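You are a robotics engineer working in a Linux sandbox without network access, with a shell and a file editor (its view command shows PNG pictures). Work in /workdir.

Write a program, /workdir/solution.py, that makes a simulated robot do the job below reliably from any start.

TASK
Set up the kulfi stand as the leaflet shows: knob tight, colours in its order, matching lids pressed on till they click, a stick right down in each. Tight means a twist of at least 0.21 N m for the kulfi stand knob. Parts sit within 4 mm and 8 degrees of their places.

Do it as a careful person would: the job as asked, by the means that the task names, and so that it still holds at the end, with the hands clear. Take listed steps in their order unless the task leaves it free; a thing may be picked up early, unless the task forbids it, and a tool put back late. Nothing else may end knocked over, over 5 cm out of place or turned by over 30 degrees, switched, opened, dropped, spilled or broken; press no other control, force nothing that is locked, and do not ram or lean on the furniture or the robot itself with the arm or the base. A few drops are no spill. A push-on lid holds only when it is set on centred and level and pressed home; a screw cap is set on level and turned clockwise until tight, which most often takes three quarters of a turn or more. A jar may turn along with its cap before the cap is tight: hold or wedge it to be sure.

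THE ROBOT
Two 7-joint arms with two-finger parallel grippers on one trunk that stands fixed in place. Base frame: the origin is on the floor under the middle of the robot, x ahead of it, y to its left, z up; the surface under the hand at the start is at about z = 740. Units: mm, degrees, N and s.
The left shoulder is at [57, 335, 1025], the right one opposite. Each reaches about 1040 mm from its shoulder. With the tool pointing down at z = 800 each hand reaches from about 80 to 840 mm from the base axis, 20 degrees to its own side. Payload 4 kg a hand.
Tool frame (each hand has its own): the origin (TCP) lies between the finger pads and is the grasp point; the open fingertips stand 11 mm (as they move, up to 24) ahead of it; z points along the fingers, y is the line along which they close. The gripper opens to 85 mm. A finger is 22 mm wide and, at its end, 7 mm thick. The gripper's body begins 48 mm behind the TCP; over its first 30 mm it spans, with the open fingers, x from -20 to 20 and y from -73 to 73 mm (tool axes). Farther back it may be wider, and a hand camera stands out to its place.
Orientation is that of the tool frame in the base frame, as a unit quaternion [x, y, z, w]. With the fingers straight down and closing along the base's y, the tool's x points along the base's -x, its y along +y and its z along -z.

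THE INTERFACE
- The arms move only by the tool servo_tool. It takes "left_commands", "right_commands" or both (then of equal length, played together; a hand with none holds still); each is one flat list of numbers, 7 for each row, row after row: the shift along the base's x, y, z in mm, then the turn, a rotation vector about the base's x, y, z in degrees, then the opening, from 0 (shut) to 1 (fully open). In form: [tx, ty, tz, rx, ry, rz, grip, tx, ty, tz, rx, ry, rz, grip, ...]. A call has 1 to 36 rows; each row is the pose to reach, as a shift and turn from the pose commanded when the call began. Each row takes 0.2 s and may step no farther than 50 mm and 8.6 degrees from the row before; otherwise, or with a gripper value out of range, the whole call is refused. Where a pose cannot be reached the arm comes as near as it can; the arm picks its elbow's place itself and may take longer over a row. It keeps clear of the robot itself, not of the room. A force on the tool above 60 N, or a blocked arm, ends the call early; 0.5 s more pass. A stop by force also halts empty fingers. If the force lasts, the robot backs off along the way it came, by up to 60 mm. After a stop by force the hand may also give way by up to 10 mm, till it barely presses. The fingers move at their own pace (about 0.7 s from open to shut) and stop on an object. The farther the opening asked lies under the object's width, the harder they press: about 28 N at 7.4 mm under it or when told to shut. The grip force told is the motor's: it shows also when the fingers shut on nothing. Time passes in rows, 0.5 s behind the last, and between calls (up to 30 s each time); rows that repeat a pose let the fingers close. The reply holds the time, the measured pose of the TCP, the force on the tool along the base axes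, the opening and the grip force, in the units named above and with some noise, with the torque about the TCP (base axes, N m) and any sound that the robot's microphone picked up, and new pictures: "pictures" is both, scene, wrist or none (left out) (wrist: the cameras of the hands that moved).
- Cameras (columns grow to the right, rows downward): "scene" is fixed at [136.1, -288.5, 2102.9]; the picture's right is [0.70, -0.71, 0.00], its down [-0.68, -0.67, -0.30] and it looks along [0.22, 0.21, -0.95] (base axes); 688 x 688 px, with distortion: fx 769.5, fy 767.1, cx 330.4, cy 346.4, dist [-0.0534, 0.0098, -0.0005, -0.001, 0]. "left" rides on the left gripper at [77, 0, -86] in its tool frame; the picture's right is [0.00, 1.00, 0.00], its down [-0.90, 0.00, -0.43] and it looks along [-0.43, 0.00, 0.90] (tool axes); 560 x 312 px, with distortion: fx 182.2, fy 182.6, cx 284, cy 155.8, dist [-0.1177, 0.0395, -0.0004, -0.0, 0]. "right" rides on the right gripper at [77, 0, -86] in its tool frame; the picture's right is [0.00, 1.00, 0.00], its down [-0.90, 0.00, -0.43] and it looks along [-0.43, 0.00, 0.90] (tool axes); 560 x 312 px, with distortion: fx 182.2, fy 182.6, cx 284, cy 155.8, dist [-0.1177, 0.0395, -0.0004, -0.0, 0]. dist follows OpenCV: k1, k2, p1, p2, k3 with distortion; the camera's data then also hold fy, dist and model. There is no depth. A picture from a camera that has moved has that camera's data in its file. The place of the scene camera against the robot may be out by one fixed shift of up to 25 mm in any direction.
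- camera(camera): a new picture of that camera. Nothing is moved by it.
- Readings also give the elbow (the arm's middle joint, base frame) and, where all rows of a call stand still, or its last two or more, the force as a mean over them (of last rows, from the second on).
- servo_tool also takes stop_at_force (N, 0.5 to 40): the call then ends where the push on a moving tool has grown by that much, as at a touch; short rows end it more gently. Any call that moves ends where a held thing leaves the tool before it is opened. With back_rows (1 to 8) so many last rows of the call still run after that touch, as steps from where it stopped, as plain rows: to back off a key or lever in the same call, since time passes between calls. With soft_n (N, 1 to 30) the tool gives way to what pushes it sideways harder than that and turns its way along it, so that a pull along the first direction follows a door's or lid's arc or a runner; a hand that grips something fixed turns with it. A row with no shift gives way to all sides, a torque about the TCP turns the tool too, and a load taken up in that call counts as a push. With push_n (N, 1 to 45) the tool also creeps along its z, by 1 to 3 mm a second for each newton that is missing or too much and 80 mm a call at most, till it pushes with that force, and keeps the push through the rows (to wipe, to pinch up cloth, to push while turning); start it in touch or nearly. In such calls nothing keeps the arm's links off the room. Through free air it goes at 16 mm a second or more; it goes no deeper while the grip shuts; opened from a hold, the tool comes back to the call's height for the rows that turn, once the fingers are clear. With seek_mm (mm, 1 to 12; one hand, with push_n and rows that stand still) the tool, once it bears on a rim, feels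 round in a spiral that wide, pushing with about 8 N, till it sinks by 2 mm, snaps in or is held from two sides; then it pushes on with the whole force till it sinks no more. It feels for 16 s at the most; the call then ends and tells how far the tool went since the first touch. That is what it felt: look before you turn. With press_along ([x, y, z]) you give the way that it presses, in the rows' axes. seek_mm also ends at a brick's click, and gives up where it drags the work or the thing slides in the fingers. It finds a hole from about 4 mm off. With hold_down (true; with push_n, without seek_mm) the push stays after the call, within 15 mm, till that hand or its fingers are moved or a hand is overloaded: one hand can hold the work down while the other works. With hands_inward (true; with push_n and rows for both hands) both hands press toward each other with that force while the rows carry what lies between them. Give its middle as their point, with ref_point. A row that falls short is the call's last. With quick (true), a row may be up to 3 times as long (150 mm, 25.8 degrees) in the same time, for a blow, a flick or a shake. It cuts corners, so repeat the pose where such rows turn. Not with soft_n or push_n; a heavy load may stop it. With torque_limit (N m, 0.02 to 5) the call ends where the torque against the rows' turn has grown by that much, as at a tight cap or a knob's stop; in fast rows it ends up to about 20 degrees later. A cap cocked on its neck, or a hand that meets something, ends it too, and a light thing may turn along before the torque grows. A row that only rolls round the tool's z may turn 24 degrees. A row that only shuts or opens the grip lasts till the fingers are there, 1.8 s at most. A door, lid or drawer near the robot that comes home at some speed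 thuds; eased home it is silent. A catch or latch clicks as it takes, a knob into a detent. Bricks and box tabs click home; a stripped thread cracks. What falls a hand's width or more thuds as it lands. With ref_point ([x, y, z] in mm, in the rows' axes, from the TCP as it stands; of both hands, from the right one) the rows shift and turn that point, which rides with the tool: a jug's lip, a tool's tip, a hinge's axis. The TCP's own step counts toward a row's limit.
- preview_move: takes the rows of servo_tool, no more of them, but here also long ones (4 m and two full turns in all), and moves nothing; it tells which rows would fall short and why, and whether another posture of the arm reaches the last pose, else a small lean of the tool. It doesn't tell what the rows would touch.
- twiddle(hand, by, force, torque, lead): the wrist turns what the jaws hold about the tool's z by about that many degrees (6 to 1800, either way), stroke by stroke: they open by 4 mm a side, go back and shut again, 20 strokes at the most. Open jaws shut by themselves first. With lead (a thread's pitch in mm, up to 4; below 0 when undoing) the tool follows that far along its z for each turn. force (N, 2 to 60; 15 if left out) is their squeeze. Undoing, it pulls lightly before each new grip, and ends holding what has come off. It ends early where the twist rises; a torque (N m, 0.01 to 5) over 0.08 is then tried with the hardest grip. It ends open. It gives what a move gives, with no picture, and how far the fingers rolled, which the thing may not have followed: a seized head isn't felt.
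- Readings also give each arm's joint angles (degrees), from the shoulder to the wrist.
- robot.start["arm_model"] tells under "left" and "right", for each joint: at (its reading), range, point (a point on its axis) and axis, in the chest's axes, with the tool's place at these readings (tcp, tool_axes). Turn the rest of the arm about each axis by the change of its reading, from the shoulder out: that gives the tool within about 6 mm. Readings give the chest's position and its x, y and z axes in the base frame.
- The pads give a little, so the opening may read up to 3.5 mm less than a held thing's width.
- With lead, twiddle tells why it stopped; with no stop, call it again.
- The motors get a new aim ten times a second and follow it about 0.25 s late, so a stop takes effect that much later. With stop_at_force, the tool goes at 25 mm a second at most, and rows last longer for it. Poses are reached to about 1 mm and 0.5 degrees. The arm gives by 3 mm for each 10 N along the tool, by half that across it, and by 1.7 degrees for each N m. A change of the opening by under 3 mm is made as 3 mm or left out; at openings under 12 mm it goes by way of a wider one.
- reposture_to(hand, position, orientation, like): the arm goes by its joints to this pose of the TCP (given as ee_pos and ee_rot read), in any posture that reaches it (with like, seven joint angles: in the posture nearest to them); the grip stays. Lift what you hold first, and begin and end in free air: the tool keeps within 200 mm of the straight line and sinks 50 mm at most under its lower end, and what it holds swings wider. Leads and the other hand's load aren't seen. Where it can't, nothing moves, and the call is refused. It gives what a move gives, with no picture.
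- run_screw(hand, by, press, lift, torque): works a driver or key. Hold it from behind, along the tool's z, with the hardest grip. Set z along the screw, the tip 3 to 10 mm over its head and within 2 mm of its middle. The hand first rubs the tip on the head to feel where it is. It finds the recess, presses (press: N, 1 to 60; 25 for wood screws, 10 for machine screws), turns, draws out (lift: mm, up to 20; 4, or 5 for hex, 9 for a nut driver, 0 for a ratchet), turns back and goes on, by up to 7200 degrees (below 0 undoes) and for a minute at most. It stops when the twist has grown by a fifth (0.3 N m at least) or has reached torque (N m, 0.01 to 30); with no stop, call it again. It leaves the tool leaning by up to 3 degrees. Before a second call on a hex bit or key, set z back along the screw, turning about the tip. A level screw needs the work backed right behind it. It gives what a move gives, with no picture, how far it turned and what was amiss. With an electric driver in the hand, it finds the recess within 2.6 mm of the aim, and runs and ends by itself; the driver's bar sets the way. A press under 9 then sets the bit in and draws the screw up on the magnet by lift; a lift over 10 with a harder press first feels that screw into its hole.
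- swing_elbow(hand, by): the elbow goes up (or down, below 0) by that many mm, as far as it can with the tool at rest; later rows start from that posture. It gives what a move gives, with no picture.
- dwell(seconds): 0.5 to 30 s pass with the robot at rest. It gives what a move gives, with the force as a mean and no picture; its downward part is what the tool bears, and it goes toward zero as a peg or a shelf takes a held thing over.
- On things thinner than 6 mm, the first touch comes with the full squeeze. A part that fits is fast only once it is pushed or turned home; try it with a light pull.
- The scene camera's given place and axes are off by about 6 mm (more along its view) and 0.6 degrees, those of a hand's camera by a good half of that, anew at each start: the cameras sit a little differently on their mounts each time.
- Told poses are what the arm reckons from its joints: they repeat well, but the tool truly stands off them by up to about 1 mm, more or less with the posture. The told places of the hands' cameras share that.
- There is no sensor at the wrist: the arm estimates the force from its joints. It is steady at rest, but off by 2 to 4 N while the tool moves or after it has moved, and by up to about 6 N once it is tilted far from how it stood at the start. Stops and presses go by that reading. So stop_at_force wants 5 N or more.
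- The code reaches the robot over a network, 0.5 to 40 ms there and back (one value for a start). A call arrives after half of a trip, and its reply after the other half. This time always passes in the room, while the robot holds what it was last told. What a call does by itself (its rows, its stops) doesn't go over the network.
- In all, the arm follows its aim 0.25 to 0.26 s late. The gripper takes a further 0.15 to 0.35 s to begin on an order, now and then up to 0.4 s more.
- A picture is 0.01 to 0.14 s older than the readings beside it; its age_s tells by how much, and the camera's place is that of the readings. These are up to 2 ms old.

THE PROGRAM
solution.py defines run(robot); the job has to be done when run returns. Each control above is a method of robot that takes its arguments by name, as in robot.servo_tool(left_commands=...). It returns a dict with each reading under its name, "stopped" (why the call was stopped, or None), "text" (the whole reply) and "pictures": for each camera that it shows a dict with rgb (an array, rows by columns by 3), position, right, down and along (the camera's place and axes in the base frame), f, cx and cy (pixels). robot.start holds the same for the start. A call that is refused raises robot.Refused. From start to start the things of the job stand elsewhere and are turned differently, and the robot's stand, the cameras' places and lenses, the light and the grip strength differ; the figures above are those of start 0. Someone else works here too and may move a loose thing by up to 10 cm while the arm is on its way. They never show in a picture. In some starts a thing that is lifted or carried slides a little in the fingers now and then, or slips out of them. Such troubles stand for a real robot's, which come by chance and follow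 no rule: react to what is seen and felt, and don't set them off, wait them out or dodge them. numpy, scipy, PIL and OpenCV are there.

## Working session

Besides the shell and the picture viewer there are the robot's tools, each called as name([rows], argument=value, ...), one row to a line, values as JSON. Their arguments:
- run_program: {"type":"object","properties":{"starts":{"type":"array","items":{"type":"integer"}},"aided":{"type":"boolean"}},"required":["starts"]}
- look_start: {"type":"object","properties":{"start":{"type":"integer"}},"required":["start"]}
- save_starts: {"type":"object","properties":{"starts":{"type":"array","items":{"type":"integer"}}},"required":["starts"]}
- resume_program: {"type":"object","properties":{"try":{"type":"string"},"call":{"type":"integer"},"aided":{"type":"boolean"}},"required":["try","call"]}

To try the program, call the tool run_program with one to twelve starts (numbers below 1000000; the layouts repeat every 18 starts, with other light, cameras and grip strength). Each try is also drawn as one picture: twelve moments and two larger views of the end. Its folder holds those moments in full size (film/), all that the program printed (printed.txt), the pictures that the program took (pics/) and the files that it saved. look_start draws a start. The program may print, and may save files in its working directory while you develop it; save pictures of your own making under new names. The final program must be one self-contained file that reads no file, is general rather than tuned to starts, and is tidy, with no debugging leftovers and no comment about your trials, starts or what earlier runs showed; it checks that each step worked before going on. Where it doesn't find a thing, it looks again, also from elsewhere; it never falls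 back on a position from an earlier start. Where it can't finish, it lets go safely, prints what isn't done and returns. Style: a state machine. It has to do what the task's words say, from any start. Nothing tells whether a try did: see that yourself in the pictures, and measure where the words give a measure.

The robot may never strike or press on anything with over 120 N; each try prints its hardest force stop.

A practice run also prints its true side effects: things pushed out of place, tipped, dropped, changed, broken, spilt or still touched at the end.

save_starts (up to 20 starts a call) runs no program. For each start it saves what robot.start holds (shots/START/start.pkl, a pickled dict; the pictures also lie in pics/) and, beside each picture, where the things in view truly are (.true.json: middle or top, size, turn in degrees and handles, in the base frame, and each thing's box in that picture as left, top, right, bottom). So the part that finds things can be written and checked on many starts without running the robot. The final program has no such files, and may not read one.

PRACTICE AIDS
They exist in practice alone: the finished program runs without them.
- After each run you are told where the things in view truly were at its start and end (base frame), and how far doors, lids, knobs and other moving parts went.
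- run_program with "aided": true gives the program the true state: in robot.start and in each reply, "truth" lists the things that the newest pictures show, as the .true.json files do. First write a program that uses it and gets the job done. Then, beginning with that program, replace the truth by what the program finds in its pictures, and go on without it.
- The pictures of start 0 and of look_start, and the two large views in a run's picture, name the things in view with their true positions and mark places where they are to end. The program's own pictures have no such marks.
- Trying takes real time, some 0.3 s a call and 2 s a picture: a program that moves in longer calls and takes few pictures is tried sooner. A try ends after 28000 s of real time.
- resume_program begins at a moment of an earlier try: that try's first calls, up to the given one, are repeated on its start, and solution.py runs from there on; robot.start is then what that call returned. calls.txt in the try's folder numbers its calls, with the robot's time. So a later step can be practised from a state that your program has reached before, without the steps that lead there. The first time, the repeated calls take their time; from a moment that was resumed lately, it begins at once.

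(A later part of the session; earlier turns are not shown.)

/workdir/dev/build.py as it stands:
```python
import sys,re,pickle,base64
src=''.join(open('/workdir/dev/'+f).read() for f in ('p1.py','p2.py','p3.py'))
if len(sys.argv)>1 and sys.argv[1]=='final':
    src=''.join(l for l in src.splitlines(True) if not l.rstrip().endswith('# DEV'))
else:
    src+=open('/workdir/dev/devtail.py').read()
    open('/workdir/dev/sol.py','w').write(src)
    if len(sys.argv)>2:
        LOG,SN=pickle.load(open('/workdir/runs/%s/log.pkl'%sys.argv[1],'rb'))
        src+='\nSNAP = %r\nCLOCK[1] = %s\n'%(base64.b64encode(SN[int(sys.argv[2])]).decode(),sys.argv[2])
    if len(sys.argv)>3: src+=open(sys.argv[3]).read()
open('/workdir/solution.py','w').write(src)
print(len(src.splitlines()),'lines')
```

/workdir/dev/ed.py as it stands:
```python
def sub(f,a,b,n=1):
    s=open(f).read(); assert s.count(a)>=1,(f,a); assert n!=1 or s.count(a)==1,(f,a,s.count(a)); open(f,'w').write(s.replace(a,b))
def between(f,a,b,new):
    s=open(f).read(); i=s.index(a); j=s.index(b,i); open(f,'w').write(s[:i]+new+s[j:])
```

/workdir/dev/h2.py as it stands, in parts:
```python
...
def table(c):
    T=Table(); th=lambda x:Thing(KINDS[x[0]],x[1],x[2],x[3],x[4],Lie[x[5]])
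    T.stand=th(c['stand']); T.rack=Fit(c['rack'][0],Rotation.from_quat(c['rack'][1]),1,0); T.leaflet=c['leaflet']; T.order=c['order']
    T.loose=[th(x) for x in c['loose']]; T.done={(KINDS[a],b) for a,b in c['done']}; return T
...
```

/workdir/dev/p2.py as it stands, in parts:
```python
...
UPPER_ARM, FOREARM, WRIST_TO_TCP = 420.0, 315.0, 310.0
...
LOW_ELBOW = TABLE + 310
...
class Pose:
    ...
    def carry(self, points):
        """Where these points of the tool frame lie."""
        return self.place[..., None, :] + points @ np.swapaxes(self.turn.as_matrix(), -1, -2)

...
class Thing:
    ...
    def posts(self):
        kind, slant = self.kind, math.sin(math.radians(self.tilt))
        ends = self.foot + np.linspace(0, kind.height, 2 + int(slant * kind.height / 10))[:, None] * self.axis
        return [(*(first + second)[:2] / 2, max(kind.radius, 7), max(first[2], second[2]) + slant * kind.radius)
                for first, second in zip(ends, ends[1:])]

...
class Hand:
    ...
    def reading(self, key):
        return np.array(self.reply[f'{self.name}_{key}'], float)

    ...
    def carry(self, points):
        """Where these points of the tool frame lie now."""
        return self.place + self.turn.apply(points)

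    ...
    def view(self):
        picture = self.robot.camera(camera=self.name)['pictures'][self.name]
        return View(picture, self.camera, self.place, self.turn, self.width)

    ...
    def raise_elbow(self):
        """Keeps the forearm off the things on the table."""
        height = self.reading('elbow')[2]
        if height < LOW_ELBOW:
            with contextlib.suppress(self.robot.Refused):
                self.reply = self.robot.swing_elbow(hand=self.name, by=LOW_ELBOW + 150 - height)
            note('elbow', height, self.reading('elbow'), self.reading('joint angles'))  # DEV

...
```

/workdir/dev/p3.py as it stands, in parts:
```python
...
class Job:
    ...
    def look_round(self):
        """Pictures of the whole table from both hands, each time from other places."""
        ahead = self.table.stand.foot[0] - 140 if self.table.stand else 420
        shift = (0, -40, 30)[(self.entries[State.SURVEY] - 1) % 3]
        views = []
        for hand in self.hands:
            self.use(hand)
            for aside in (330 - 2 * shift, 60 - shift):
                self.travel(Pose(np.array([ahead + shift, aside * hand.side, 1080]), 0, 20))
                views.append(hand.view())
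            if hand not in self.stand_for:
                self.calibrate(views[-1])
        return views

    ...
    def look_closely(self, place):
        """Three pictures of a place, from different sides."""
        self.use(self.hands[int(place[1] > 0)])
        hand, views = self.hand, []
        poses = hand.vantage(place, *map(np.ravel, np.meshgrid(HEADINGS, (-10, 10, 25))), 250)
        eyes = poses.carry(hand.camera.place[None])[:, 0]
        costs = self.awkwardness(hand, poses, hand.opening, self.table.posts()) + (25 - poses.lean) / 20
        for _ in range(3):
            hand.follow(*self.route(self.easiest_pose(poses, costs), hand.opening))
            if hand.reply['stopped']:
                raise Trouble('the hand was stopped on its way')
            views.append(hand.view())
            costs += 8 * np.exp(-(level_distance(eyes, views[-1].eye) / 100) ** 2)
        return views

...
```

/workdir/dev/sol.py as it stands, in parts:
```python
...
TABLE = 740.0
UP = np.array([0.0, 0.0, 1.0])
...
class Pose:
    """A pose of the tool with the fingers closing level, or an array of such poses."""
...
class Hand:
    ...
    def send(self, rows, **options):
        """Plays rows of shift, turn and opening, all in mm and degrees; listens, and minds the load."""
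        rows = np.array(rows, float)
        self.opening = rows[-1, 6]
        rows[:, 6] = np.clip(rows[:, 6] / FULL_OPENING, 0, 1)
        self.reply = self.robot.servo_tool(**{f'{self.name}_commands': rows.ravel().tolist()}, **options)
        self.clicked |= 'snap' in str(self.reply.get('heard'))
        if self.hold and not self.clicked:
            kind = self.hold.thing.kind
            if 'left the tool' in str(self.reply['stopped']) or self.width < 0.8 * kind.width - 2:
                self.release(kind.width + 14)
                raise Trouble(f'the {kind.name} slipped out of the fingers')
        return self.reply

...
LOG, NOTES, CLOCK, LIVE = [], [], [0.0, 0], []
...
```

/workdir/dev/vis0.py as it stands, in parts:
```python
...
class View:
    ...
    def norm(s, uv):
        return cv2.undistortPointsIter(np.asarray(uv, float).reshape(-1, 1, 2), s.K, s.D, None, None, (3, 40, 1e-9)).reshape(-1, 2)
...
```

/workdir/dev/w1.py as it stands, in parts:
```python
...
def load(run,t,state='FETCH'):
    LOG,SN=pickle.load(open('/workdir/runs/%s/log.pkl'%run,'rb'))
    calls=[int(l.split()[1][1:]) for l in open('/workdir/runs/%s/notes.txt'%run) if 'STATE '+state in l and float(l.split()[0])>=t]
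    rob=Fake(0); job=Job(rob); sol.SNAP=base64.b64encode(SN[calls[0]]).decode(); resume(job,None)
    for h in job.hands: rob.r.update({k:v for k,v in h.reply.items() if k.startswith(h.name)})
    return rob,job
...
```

```bash
cd /workdir/dev; grep -n "LOW_ELBOW\|WRIST_AXIS\|^HOUSING\|WRIST_RADIUS" p2.py | head; cat > /tmp/e.py <<'E'
import pickle,sys,numpy as np,glob
sys.path.insert(0,'/workdir/dev')
import sol; 
import __main__
from scipy.spatial.transform import Rotation as R
for k,v in vars(sol).items():
    if isinstance(v,type): setattr(__main__,k,v)
rows=[]
for f in sorted(glob.glob('/workdir/runs/0[23]*/log.pkl'))[-70:]:
    try: LOG,_=pickle.load(open(f,'rb'))
    except Exception as e: continue
    run=f.split('/')[-2]
    for i,x in enumerate(LOG):
        n,a,r=x[:3]
        if n!='servo_tool' or i<5: continue
        h='left' if 'left_commands' in a else 'right'; s=1 if h=='left' else -1
        p=np.array(r[h+'_ee_pos']); z=R.from_quat(r[h+'_ee_rot']).as_matrix()[:,2]
        sh=np.array([57,335*s,1025])
        e=np.array(r[h+'_elbow'])
        rows.append((run,i,np.linalg.norm(p-310*z-sh),r[h+'_joint angles'][3],e[1]*s,e[2],p[0],p[1]*s))
A=np.array([r[2:] for r in rows]); print(len(A),len({r[0] for r in rows}))
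for lo in range(260,420,15):
    m=(A[:,0]>=lo)&(A[:,0]<lo+15)
    if m.any(): print(lo,m.sum(),np.percentile(A[m,1],[0,50,100]).round(),np.percentile(A[m,2],[50,95,100]).round())
import collections
c=collections.defaultdict(list)
for r in rows:
    if r[4]>640: c[r[0]].append(r)
for k,v in c.items():
    w=max(v,key=lambda r:r[4]); print(k,len(v),w[1],np.round(w[2:]))
E
python /tmp/e.py
```

```text
41:LOW_ELBOW = TABLE + 310
45:HOUSING = np.array([(x, y, -48) for x in (-20, 0, 20) for y in np.linspace(-73, 73, 13)]
49:WRIST_AXIS, WRIST_RADIUS = np.arange(-375, -134, 20)[:, None] * UP, 45
389:        if height < LOW_ELBOW:
391:                self.reply = self.robot.swing_elbow(hand=self.name, by=LOW_ELBOW + 150 - height)
29430 69
260 28 [138. 140. 142.] [245. 603. 666.]
275 40 [135. 138. 141.] [343. 465. 712.]
290 70 [132. 134. 138.] [339. 741. 744.]
305 348 [129. 132. 136.] [335. 600. 744.]
320 298 [126. 130. 133.] [294. 591. 735.]
335 252 [124. 128. 130.] [278. 521. 719.]
350 308 [122. 124. 128.] [311. 522. 692.]
365 423 [119. 122. 125.] [290. 507. 718.]
380 452 [116. 119. 122.] [311. 522. 715.]
395 590 [112. 116. 119.] [299. 530. 720.]
410 587 [109. 113. 116.] [311. 531. 702.]
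021_start23 5 462 [ 288.  135.  712. 1191.  207.  429.]
021_start24 3 733 [ 419.  110.  687. 1083.  239.  627.]
021_start25 40 1446 [ 548.   86.  746. 1051.  331.  694.]
022_start31 8 372 [ 435.  108.  715. 1116.  434.  375.]
022_start32 4 440 [ 399.  115.  718. 1090.  429.  349.]
022_start33 6 305 [ 450.  105.  702. 1146.  470.  364.]
022_start35 11 937 [ 479.   99.  690. 1163.  553.  286.]
022_start36 18 991 [ 563.   80.  695. 1023.  515.  304.]
022_start37 6 267 [ 503.   94.  701. 1172.  480.  441.]
022_start38 11 950 [ 587.   74.  659. 1026.  652.  283.]
022_start39 12 125 [ 299.  133.  738. 1069.  235.  430.]
022_start40 42 665 [591.  73. 676. 966. 642. 284.]
023_start41 8 849 [326. 128. 735. 987. 407. 361.]
023_start42 18 407 [ 311.  131.  740. 1122.  321.  386.]
023_start43 4 263 [ 498.   94.  654. 1293.  379.  560.]
023_start44 12 377 [452. 104. 741. 939. 562. 461.]
024_start45 2 319 [ 467.  101.  684. 1215.  457.  404.]
024_start46 13 130 [ 480.   99.  719. 1110.  552.  374.]
025_start47 3 80 [ 466.  101.  658. 1286.  428.  515.]
027_start59 3 321 [ 352.  124.  692. 1235.  453.  431.]
027_start62 1 345 [ 612.   67.  648. 1136.  611.  423.]
027_start63 9 549 [ 485.   97.  691. 1207.  462.  433.]
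027_start65 10 566 [ 461.  102.  719. 1173.  435.  470.]
027_start66 1 214 [ 620.   64.  656. 1121.  611.  447.]
029_start59 2 824 [ 345.  125.  719. 1180.  438.  437.]
029_start63 8 592 [ 408.  112.  720. 1158.  366.  548.]
029_start65 6 990 [ 543.   84.  665. 1230.  510.  471.]
029_start67 1 597 [ 473.  100.  649. 1268.  484.  413.]
030_start66 1 219 [ 618.   65.  658. 1118.  610.  448.]
030_start68 5 239 [ 533.   87.  686. 1167.  672.  490.]
030_start70 3 703 [ 512.   92.  674. 1140.  541.  356.]
030_start71 2 449 [ 489.   96.  706. 1157.  508.  430.]
030_start72 1 229 [ 593.   72.  652. 1134.  622.  406.]
033_start88 3 622 [ 612.   67.  650. 1090.  622.  358.]
033_start91 4 35 [ 456.  103.  675. 1234.  449.  393.]
034_start84 14 319 [ 307.  132.  744. 1016.  257.  370.]
034_start86 7 230 [ 530.   88.  704. 1131.  546.  451.]
034_start87 4 273 [ 312.  131.  740. 1098.  341.  368.]
034_start89 12 411 [ 318.  130.  713. 1196.  307.  389.]
```

```bash
cd /workdir/runs; grep -l "leant" 0[23]*/notes.txt | while read f; do echo $f $(grep -c leant $f) $(grep leant $f | head -1 | cut -c1-110); done; cd ../dev; cat > /tmp/e2.py <<'E'
exec(open('/tmp/e.py').read().split('A=np.array')[0].replace("rows.append((run,i,","rows.append((run+' '+h,i,"))
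import collections
c=collections.defaultdict(list)
for r in rows:
    if r[4]>690: c[r[0]].append(r)
print([ (k,len(v),int(max(r[4] for r in v))) for k,v in c.items()])
E
python /tmp/e2.py; cat devtail.py | head -60
```

```text
022_start31/notes.txt 9 800.7 #499 ! {'the left forearm leant on something, up to 66 N': '', 'hardest press of base, trunk or arm s
022_start38/notes.txt 5 1032.9 #669 ! {'the left forearm leant on something, up to 12 N': ''}
034_start84/notes.txt 14 497.7 #316 ! {'the left upper arm leant on something, up to 52 N': '', 'hardest press of base, trunk or arm
[('021_start23 left', 2, 712), ('021_start25 left', 22, 746), ('022_start31 right', 2, 715), ('022_start32 right', 4, 717), ('022_start33 left', 2, 702), ('022_start36 right', 6, 695), ('022_start37 left', 2, 700), ('022_start39 right', 2, 738), ('022_start39 left', 3, 695), ('023_start41 left', 3, 721), ('023_start41 right', 3, 734), ('023_start42 right', 2, 739), ('023_start42 left', 2, 698), ('023_start44 right', 2, 741), ('024_start46 left', 8, 719), ('027_start59 left', 1, 692), ('027_start63 right', 1, 691), ('027_start65 left', 4, 719), ('029_start59 left', 1, 719), ('029_start63 right', 2, 720), ('030_start71 left', 2, 706), ('034_start84 left', 7, 744), ('034_start86 left', 1, 704), ('034_start87 right', 1, 740), ('034_start89 left', 6, 712), ('034_start89 right', 1, 695)]


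import pickle, time, traceback, io, base64
np.set_printoptions(precision=2, suppress=True, linewidth=250)
import resource
LOG, NOTES, CLOCK, LIVE = [], [], [0.0, 0], []


def note(*a):
    NOTES.append('%6.1f #%d ' % tuple(CLOCK) + ' '.join('%.2f' % x if isinstance(x, (float, np.floating)) else str(x) for x in a))
    if LIVE: open('notes.txt', 'a').write(NOTES[-1] + '\n')


SNAPS, TRUTH, CAP = {}, [], [1900]


def truth_near(thing):
    c = [t for t in TRUTH if thing.kind.name in t['name']]
    if not c: return ''
    t = min(c, key=lambda t: np.linalg.norm(t['centre'] - thing.middle))
    return 'TRUE %s tilt %s d %s' % (t['centre'], t['tilt'], (thing.middle - t['centre']).round(1))


def spoil(job, goal):
    return goal


KINDS = {k.name: k for k in (STAND, PLATE, KNOB, MOULD, LID, STICK)}


class Pk(pickle.Pickler):
    def persistent_id(s, o):
        if isinstance(o, Logged): return 'robot'
        if isinstance(o, Kind): return o.name
        if isinstance(o, View): return 'view'
        if isinstance(o, type) and globals().get(o.__name__) is o and o.__module__ == __name__: return 'class ' + o.__name__


def snapshot(job, state):
    note('STATE', state.name, len(job.table.done), 'MB', resource.getrusage(0).ru_maxrss // 1024, 'cpu', time.process_time())
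    f = io.BytesIO(); Pk(f).dump((dict(job.__dict__, overview=[]), state.name)); SNAPS[CLOCK[1]] = f.getvalue()


def resume(job, state):
    if not globals().get('SNAP'): return state
    class Up(pickle.Unpickler):
        def persistent_load(s, k):
            return job.robot if k == 'robot' else None if k == 'view' else globals()[k[6:]] if k.startswith('class ') else KINDS[k]
    d, name = Up(io.BytesIO(base64.b64decode(SNAP))).load()
    job.__dict__.update(d)
    return State[name]


class Logged:
    def __init__(s, robot):
        s.robot, s.start, s.Refused = robot, robot.start, robot.Refused
        LOG.append(('start', {}, s.strip(robot.start)))

    def strip(s, r):
        r = dict(r)
```

```bash
cd /workdir/runs; for d in 0*_start*; do f=$d/printed.txt; [ -f $f ] || continue; n=$(grep -c "slipped" $f); i=$(grep -c -i "inject" $f); if [ $n -gt 0 ]; then echo "$d inj=$i $(grep slipped $f | sed 's/ slipped out of the fingers//; s/the //; s/^[0-9]* //' | tr '\n' ';' | cut -c1-110) => $(tail -1 $f | cut -c1-34)"; fi; done | grep "inj=0" ; ls -d 0*_start* | wc -l; for b in $(ls -d 0*_start* | cut -c1-3 | uniq); do echo -n "$b:$(ls -d ${b}_start* | wc -l)/$(grep -l -i inject ${b}_start*/printed.txt 2>/dev/null| wc -l) "; done
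```

```text
012_start18 inj=0 recover: knob; => 382 not done: knob, mould 1, mould
015_start19 inj=0 moulds: mould; => 436 not done: mould 6, lid 1, lid 
015_start20 inj=0 lids: lid;sticks: stick; => 801 not done: stick 4
015_start23 inj=0 moulds: mould;moulds: mould; => 470 not done: mould 5, mould 6, li
015_start24 inj=0 moulds: mould; => 363 not done: mould 1, mould 2, mo
015_start25 inj=0 moulds: mould; => 385 not done: mould 3, mould 4, mo
020_start26 inj=0 FETCH: mould; => 336 FETCH: the mould slipped out o
021_start23 inj=0 FETCH: plate;FETCH: mould;PLACE: mould; => 1059 not done: mould 3, lid 1, lid
021_start24 inj=0 FETCH: mould;PLACE: lid;FETCH: stick;FETCH: stick; => 1828 not done: stick 4
021_start25 inj=0 FETCH: mould;PLACE: lid; => 3456 not done: stick 1, stick 2, s
026_start49 inj=0 PLACE: mould; => 902 the kulfi stand is set up
026_start54 inj=0 PLACE: lid; => 852 the kulfi stand is set up
032_start84 inj=0 FETCH: mould;PLACE: mould;FETCH: mould; => the kulfi stand is set up
032_start89 inj=0 FETCH: mould; => not done: mould 2, mould 4, mould 
032_start90 inj=0 FETCH: knob; => the kulfi stand is set up
032_start91 inj=0 PLACE: lid; => the kulfi stand is set up
033_start83 inj=0 PLACE: lid;FETCH: lid; => 987 the kulfi stand is set up
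033_start88 inj=0 PLACE: stick; => 1089 the kulfi stand is set up
033_start89 inj=0 FETCH: mould; => 893 the kulfi stand is set up
166
002:1/0 003:1/0 004:1/0 005:1/0 006:1/0 007:1/0 008:1/0 009:1/0 010:4/0 011:12/0 012:2/0 013:1/0 014:1/0 015:10/0 016:8/0 017:6/0 018:6/0 019:6/0 020:12/0 021:10/0 022:10/10 023:4/4 024:2/2 025:2/2 026:10/0 027:8/8 028:1/0 029:6/6 030:6/6 031:10/0 032:10/0 033:5/0 034:6/6 
```

```bash
cd /workdir/runs; ls 032_start84 033_start89 | head -30; for r in 015_start19 015_start23 015_start24 015_start25 020_start26 021_start23 021_start24 021_start25 026_start49 033_start89; do echo "== $r"; grep -n -i "left the tool\|slipped" $r/notes.txt 2>/dev/null | cut -c1-160 | head -4; done; sed -n 1,12p 032_start84/calls.txt | cut -c1-200
```

```text
032_start84:
calls.txt
film
film.png
pics
printed.txt
solution.py

033_start89:
calls.txt
film
film.png
log.pkl
notes.txt
pics
printed.txt
solution.py
== 015_start19
127: 256.9 #131   STOP stopped in row 15 (left hand): the held thing left the tool; the commanded pose is now the measured one
128: 256.9 #131 PRINT moulds: the mould slipped out of the fingers
== 015_start23
134: 278.0 #133   STOP stopped in row 7 (left hand): the held thing left the tool; the commanded pose is now the measured one
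135: 278.0 #133 PRINT moulds: the mould slipped out of the fingers
215: 371.0 #194   STOP stopped in row 6 (left hand): the held thing left the tool; the commanded pose is now the measured one
216: 371.0 #194 PRINT moulds: the mould slipped out of the fingers
== 015_start24
134: 269.8 #138   STOP stopped in row 7 (left hand): the held thing left the tool; the commanded pose is now the measured one
135: 269.8 #138 PRINT moulds: the mould slipped out of the fingers
== 015_start25
132: 286.6 #148   STOP stopped in row 5 (right hand): the held thing left the tool; the commanded pose is now the measured one
133: 286.6 #148 PRINT moulds: the mould slipped out of the fingers
== 020_start26
== 021_start23
23:  71.7 #35   STOP stopped in row 6 (left hand): the held thing left the tool; the commanded pose is now the measured one
24:  73.2 #36 PRINT FETCH: the plate slipped out of the fingers
140: 381.5 #214   STOP stopped in row 9 (left hand): the held thing left the tool; the commanded pose is now the measured one
141: 383.1 #215 PRINT FETCH: the mould slipped out of the fingers
== 021_start24
83: 279.3 #147   STOP stopped in row 7 (right hand): the held thing left the tool; the commanded pose is now the measured one
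84: 280.8 #148 PRINT FETCH: the mould slipped out of the fingers
300: 693.5 #425   STOP stopped in row 1 (right hand): the held thing left the tool; the commanded pose is now the measured one
301: 694.8 #426 PRINT PLACE: the lid slipped out of the fingers
== 021_start25
101: 317.9 #179   STOP stopped in row 7 (left hand): the held thing left the tool; the commanded pose is now the measured one
102: 319.7 #180 PRINT FETCH: the mould slipped out of the fingers
274: 663.9 #418   STOP stopped in row 6 (right hand): the held thing left the tool; the commanded pose is now the measured one
275: 665.4 #419 PRINT PLACE: the lid slipped out of the fingers
== 026_start49
89: 296.0 #164   STOP stopped in row 4 (left hand): the held thing left the tool; the commanded pose is now the measured one
90: 297.5 #165 PRINT PLACE: the mould slipped out of the fingers
== 033_start89
130: 379.9 #220   STOP stopped in row 6 (left hand): the held thing left the tool; the commanded pose is now the measured one
131: 381.4 #221 PRINT FETCH: the mould slipped out of the fingers
1 6.9 s reposture_to
2 15.4 s reposture_to
3 15.5 s camera
4 17.7 s servo_tool
5 17.8 s camera
6 20.1 s servo_tool
7 20.1 s camera
8 24.1 s servo_tool
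9 25.2 s servo_tool
10 25.2 s camera
11 28.8 s servo_tool
12 28.8 s camera
```

```bash
cd /workdir/runs; awk '$1>574 && $1<600' 034_start92/notes.txt | cut -c1-190; echo; awk '$1>943 && $1<970' 034_start87/notes.txt | cut -c1-190; sed -n '/^KNOB = /,/^STICK = /p' ../dev/p1.py | grep -v "# DEV" | head -20;  sed -n '/^class Kind/,/^STAND = /p' ../dev/p1.py | head -30
```

```text
 574.8 #315 grasp left -0.20 err [ 0.55 -0.37 -0.2 ]
 576.6 #316 shut 42.00 41.6 [ 0.75 -0.37  0.1 ]
 576.6 #316 lift [  0.     0.   102.04]
 578.7 #317 STATE PLACE 4 MB 322 cpu 70.90
 582.4 #320 hold mould 0.00 sups [0.73, 0.77, 0.31, 0.23, 0.25, 0.63, 0.76] g 0.06 shift [-0.41  0.25 -0.2 ] tilt [-0.17  2.7   0.  ] w 42.00
 582.4 #320 stand 1.00 0.10 [0.11 0.32 0.  ] [603.44 -16.8  740.  ]
 582.4 #320 stand yaw 31.27
 585.4 #323 hold mould 1.50 sups [0.76, 0.77, 0.27, 0.28, 0.24, 0.75, 0.77] g -0.06 shift [-0.86  0.18  0.11] tilt [-0.28  3.07  0.  ] w 42.00
 590.6 #326 set down mould left 35.54 err [ 0.14 -0.45] F [ 0.  -1.5  2.5] True
 596.4 #327   ! {'the right tool went since the first touch': [-0.2, -3.5, -33.6]}
 596.4 #327   STOP stopped in row 3 (right hand): it sank and bears again, or is held from two sides; the commanded pose is now the measured one
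 596.4 #327 seek [ 0.44 -3.45  1.74] 0, -170.0]
 597.7 #328 after seek 1.04

 943.3 #561 grasp left -0.20 err [-0.12 -0.48 -0.2 ]
 945.1 #562 shut 41.50 32.8 [-0.02 -0.38  0.  ]
 945.1 #562 lift [  0.     0.   102.03]
 947.3 #563 STATE PLACE 7 MB 324 cpu 95.53
 951.1 #566 hold mould 0.00 sups [0.72, 0.68, 0.42, 0.4, 0.42, 0.72, 0.71] g 0.06 shift [0.14 0.28 0.22] tilt [ 0.48  0.61 -0.  ] w 41.50
 951.1 #566 stand 1.00 0.44 [-0.55 -0.31  0.  ] [508.68 -21.33 740.  ]
 951.1 #566 stand yaw 32.74
 953.8 #569 hold mould 1.50 sups [0.78, 0.75, 0.48, 0.41, 0.44, 0.78, 0.77] g -0.05 shift [-0.33  0.44  0.02] tilt [ 0.29  0.18 -0.  ] w 41.50
 958.8 #571 set down mould left -0.62 err [0.   0.08] F [ 1.7 -1.1  1.4] True
 961.2 #573 STATE CHECK_MOULD 7 MB 324 cpu 95.82
 961.2 #574 built mould 4 match 0.86 sup 0.83 g -0.21 off [-0.22  0.62  0.  ] [453.34   7.68 748.  ]
 967.5 #577 PRINT the kulfi stand is set up
KNOB = Kind('knob', ((0, 8), (8, 15.7), (26, 15.7)), width=31.4, pinch=18, bite=8, entry=81, seat=75, slack=4.5,
            rests=((0, 0), (10, 2), (90, 12), (105, 15)), marks=((0, 5, -1, 'brass', 0.6),))
MOULD = Kind('mould', ((0, 13), (73, 21), (85, 21)), width=42, pinch=82, bite=17, lean=25, entry=56, seat=8, slack=5,
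             rests=((0, 0), (84, 12)), insets=((32, 5),))
LID = Kind('lid', ((0, 24.4), (11, 24.2)), width=48.8, pinch=7, bite=4.5, lean=20, entry=93, seat=83, slack=4.5,
           push=20, rests=((0, 0), (25, 1), (45, 2), (60, 5), (90, 15)), boss=(18, 6),
           marks=((18, 1, 1, 'hole', 0.25), (9, 1, -1, 'hole', 0.25), (15, 3, 0, None, 0.15)))
STICK = Kind('stick', ((0, 2.7), (130, 2.7)), width=5.6, pinch=118, bite=12, lean=40, entry=102, seat=24, slack=20,
class Kind:
    name: str
    profile: tuple      # circles (height over the foot, radius) that span the shape
    width: float = 0    # between the pads
    pinch: float = 0    # height over the foot at which the pads take it
    bite: float = 0     # how far the fingertips reach past that height
    lean: float = 0     # how far the hand may lean with it
    entry: float = 0    # height of its foot over the table where it may first touch the stand
    seat: float = 0     # the same once it is set
    slack: float = 0    # how far over that height it may be felt to stop
    push: float = 0     # the force with which it is pressed before the fingers let go
    rests: tuple = ()   # tilts at which it may be let go on the table, each with a cost
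    insets: tuple = ()  # how much nearer to its foot it may be taken when it lies astray, each with a cost
    boss: tuple = ()    # a further circle, which stands out from its top
    marks: tuple = ()   # rings (height, radius, side they show to, look, weight) that tell top from bottom

    @property
    def height(self):
        return self.profile[-1][0]

    @property
    def radius(self):
        return max(radius for _, radius in self.profile)

    @property
    def solid(self):
        return self.profile + (self.boss,) * bool(self.boss)

    @property
    def size(self):
```

```bash
cd /workdir/dev; sed -n 36,56p p2.py; python - <<'E'
from ed import *
sub('p2.py','''        """Keeps the forearm off the things on the table."""
        height = self.reading('elbow')[2]
        if height < LOW_ELBOW:
            with contextlib.suppress(self.robot.Refused):
                self.reply = self.robot.swing_elbow(hand=self.name, by=LOW_ELBOW + 150 - height)
''','''        """Keeps the forearm off the things on the table, and the elbow off the room."""
        _, aside, height = self.reading('elbow')
        if height < LOW_ELBOW or abs(aside) > WIDE_ELBOW:
            with contextlib.suppress(self.robot.Refused):
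                self.reply = self.robot.swing_elbow(hand=self.name, by=max(LOW_ELBOW - height, 0) + 150)
''')
sub('p2.py','LOW_ELBOW = TABLE + 310\n','LOW_ELBOW, WIDE_ELBOW = TABLE + 310, 650\n')
sub('p3.py','''self.table.posts()) + (25 - poses.lean) / 20
''','''self.table.posts()) + (25 - poses.lean) / 20
        folded = 400 - np.linalg.norm(poses.carry(-WRIST_TO_TCP * UP[None])[:, 0] - hand.shoulder, axis=1)
        costs += np.maximum(folded, 0) / 15     # a folded arm swings its elbow far out
''')
sub('p3.py','''            views.append(hand.view())
            costs += 8''','''            views.append(hand.view())
            hand.raise_elbow()
            costs += 8''')
E
grep -n "def carry" -A6 p2.py | head -10; grep -n "swing_elbow" /workdir/runs/0[23]*/calls.txt | wc -l; grep -h "swing" /workdir/runs/0[23]*/notes.txt | head -5
```

```text
FULL_OPENING = 85.0
UPPER_ARM, FOREARM, WRIST_TO_TCP = 420.0, 315.0, 310.0
HEADINGS = np.arange(-220.0, 221.0, 10.0)
OVER_ALL = TABLE + 112      # clear of every part but the sticks
LOW_ELBOW = TABLE + 310
GIVE = 0.75                 # mm of command for each newton of push

# Points on the gripper's body, its camera and the wrist, in the tool frame.
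HOUSING = np.array([(x, y, -48) for x in (-20, 0, 20) for y in np.linspace(-73, 73, 13)]
                   + [(x, y, -72) for x in range(30, 101, 14) for y in (-24, -8, 8, 24)]
                   + [(*(45 if z > -240 else 60) * bearing(angle)[:2], z)
                      for angle in range(0, 360, 45) for z in range(-370, -89, 40)])
WRIST_AXIS, WRIST_RADIUS = np.arange(-375, -134, 20)[:, None] * UP, 45


class Trouble(Exception):
    """A step did not work as it should."""


def attitude(heading, lean):
76:    def carry(self, points):
77-        """Where these points of the tool frame lie."""
78-        return self.place[..., None, :] + points @ np.swapaxes(self.turn.as_matrix(), -1, -2)
79-
80-    def raised(self, rise):
81-        return replace(self, place=self.place + np.multiply.outer(rise, UP))
82-
--
270:    def carry(self, points):
271-        """Where these points of the tool frame lie now."""
13
```

```bash
cd /workdir/dev; python build.py; python - <<'E'
import sol, numpy as np
p=sol.Pose(np.array([[300,300,900.],[500,200,900.]]),np.array([0.,30]),np.array([10.,25]))
print(p.carry(-sol.WRIST_TO_TCP*sol.UP[None])[:,0])
E
awk 'length>120 && !/# DEV$/' p?.py
```

```text
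2143 lines
[[ 246.17  300.   1205.29]
 [ 386.54  134.49 1180.96]]
```

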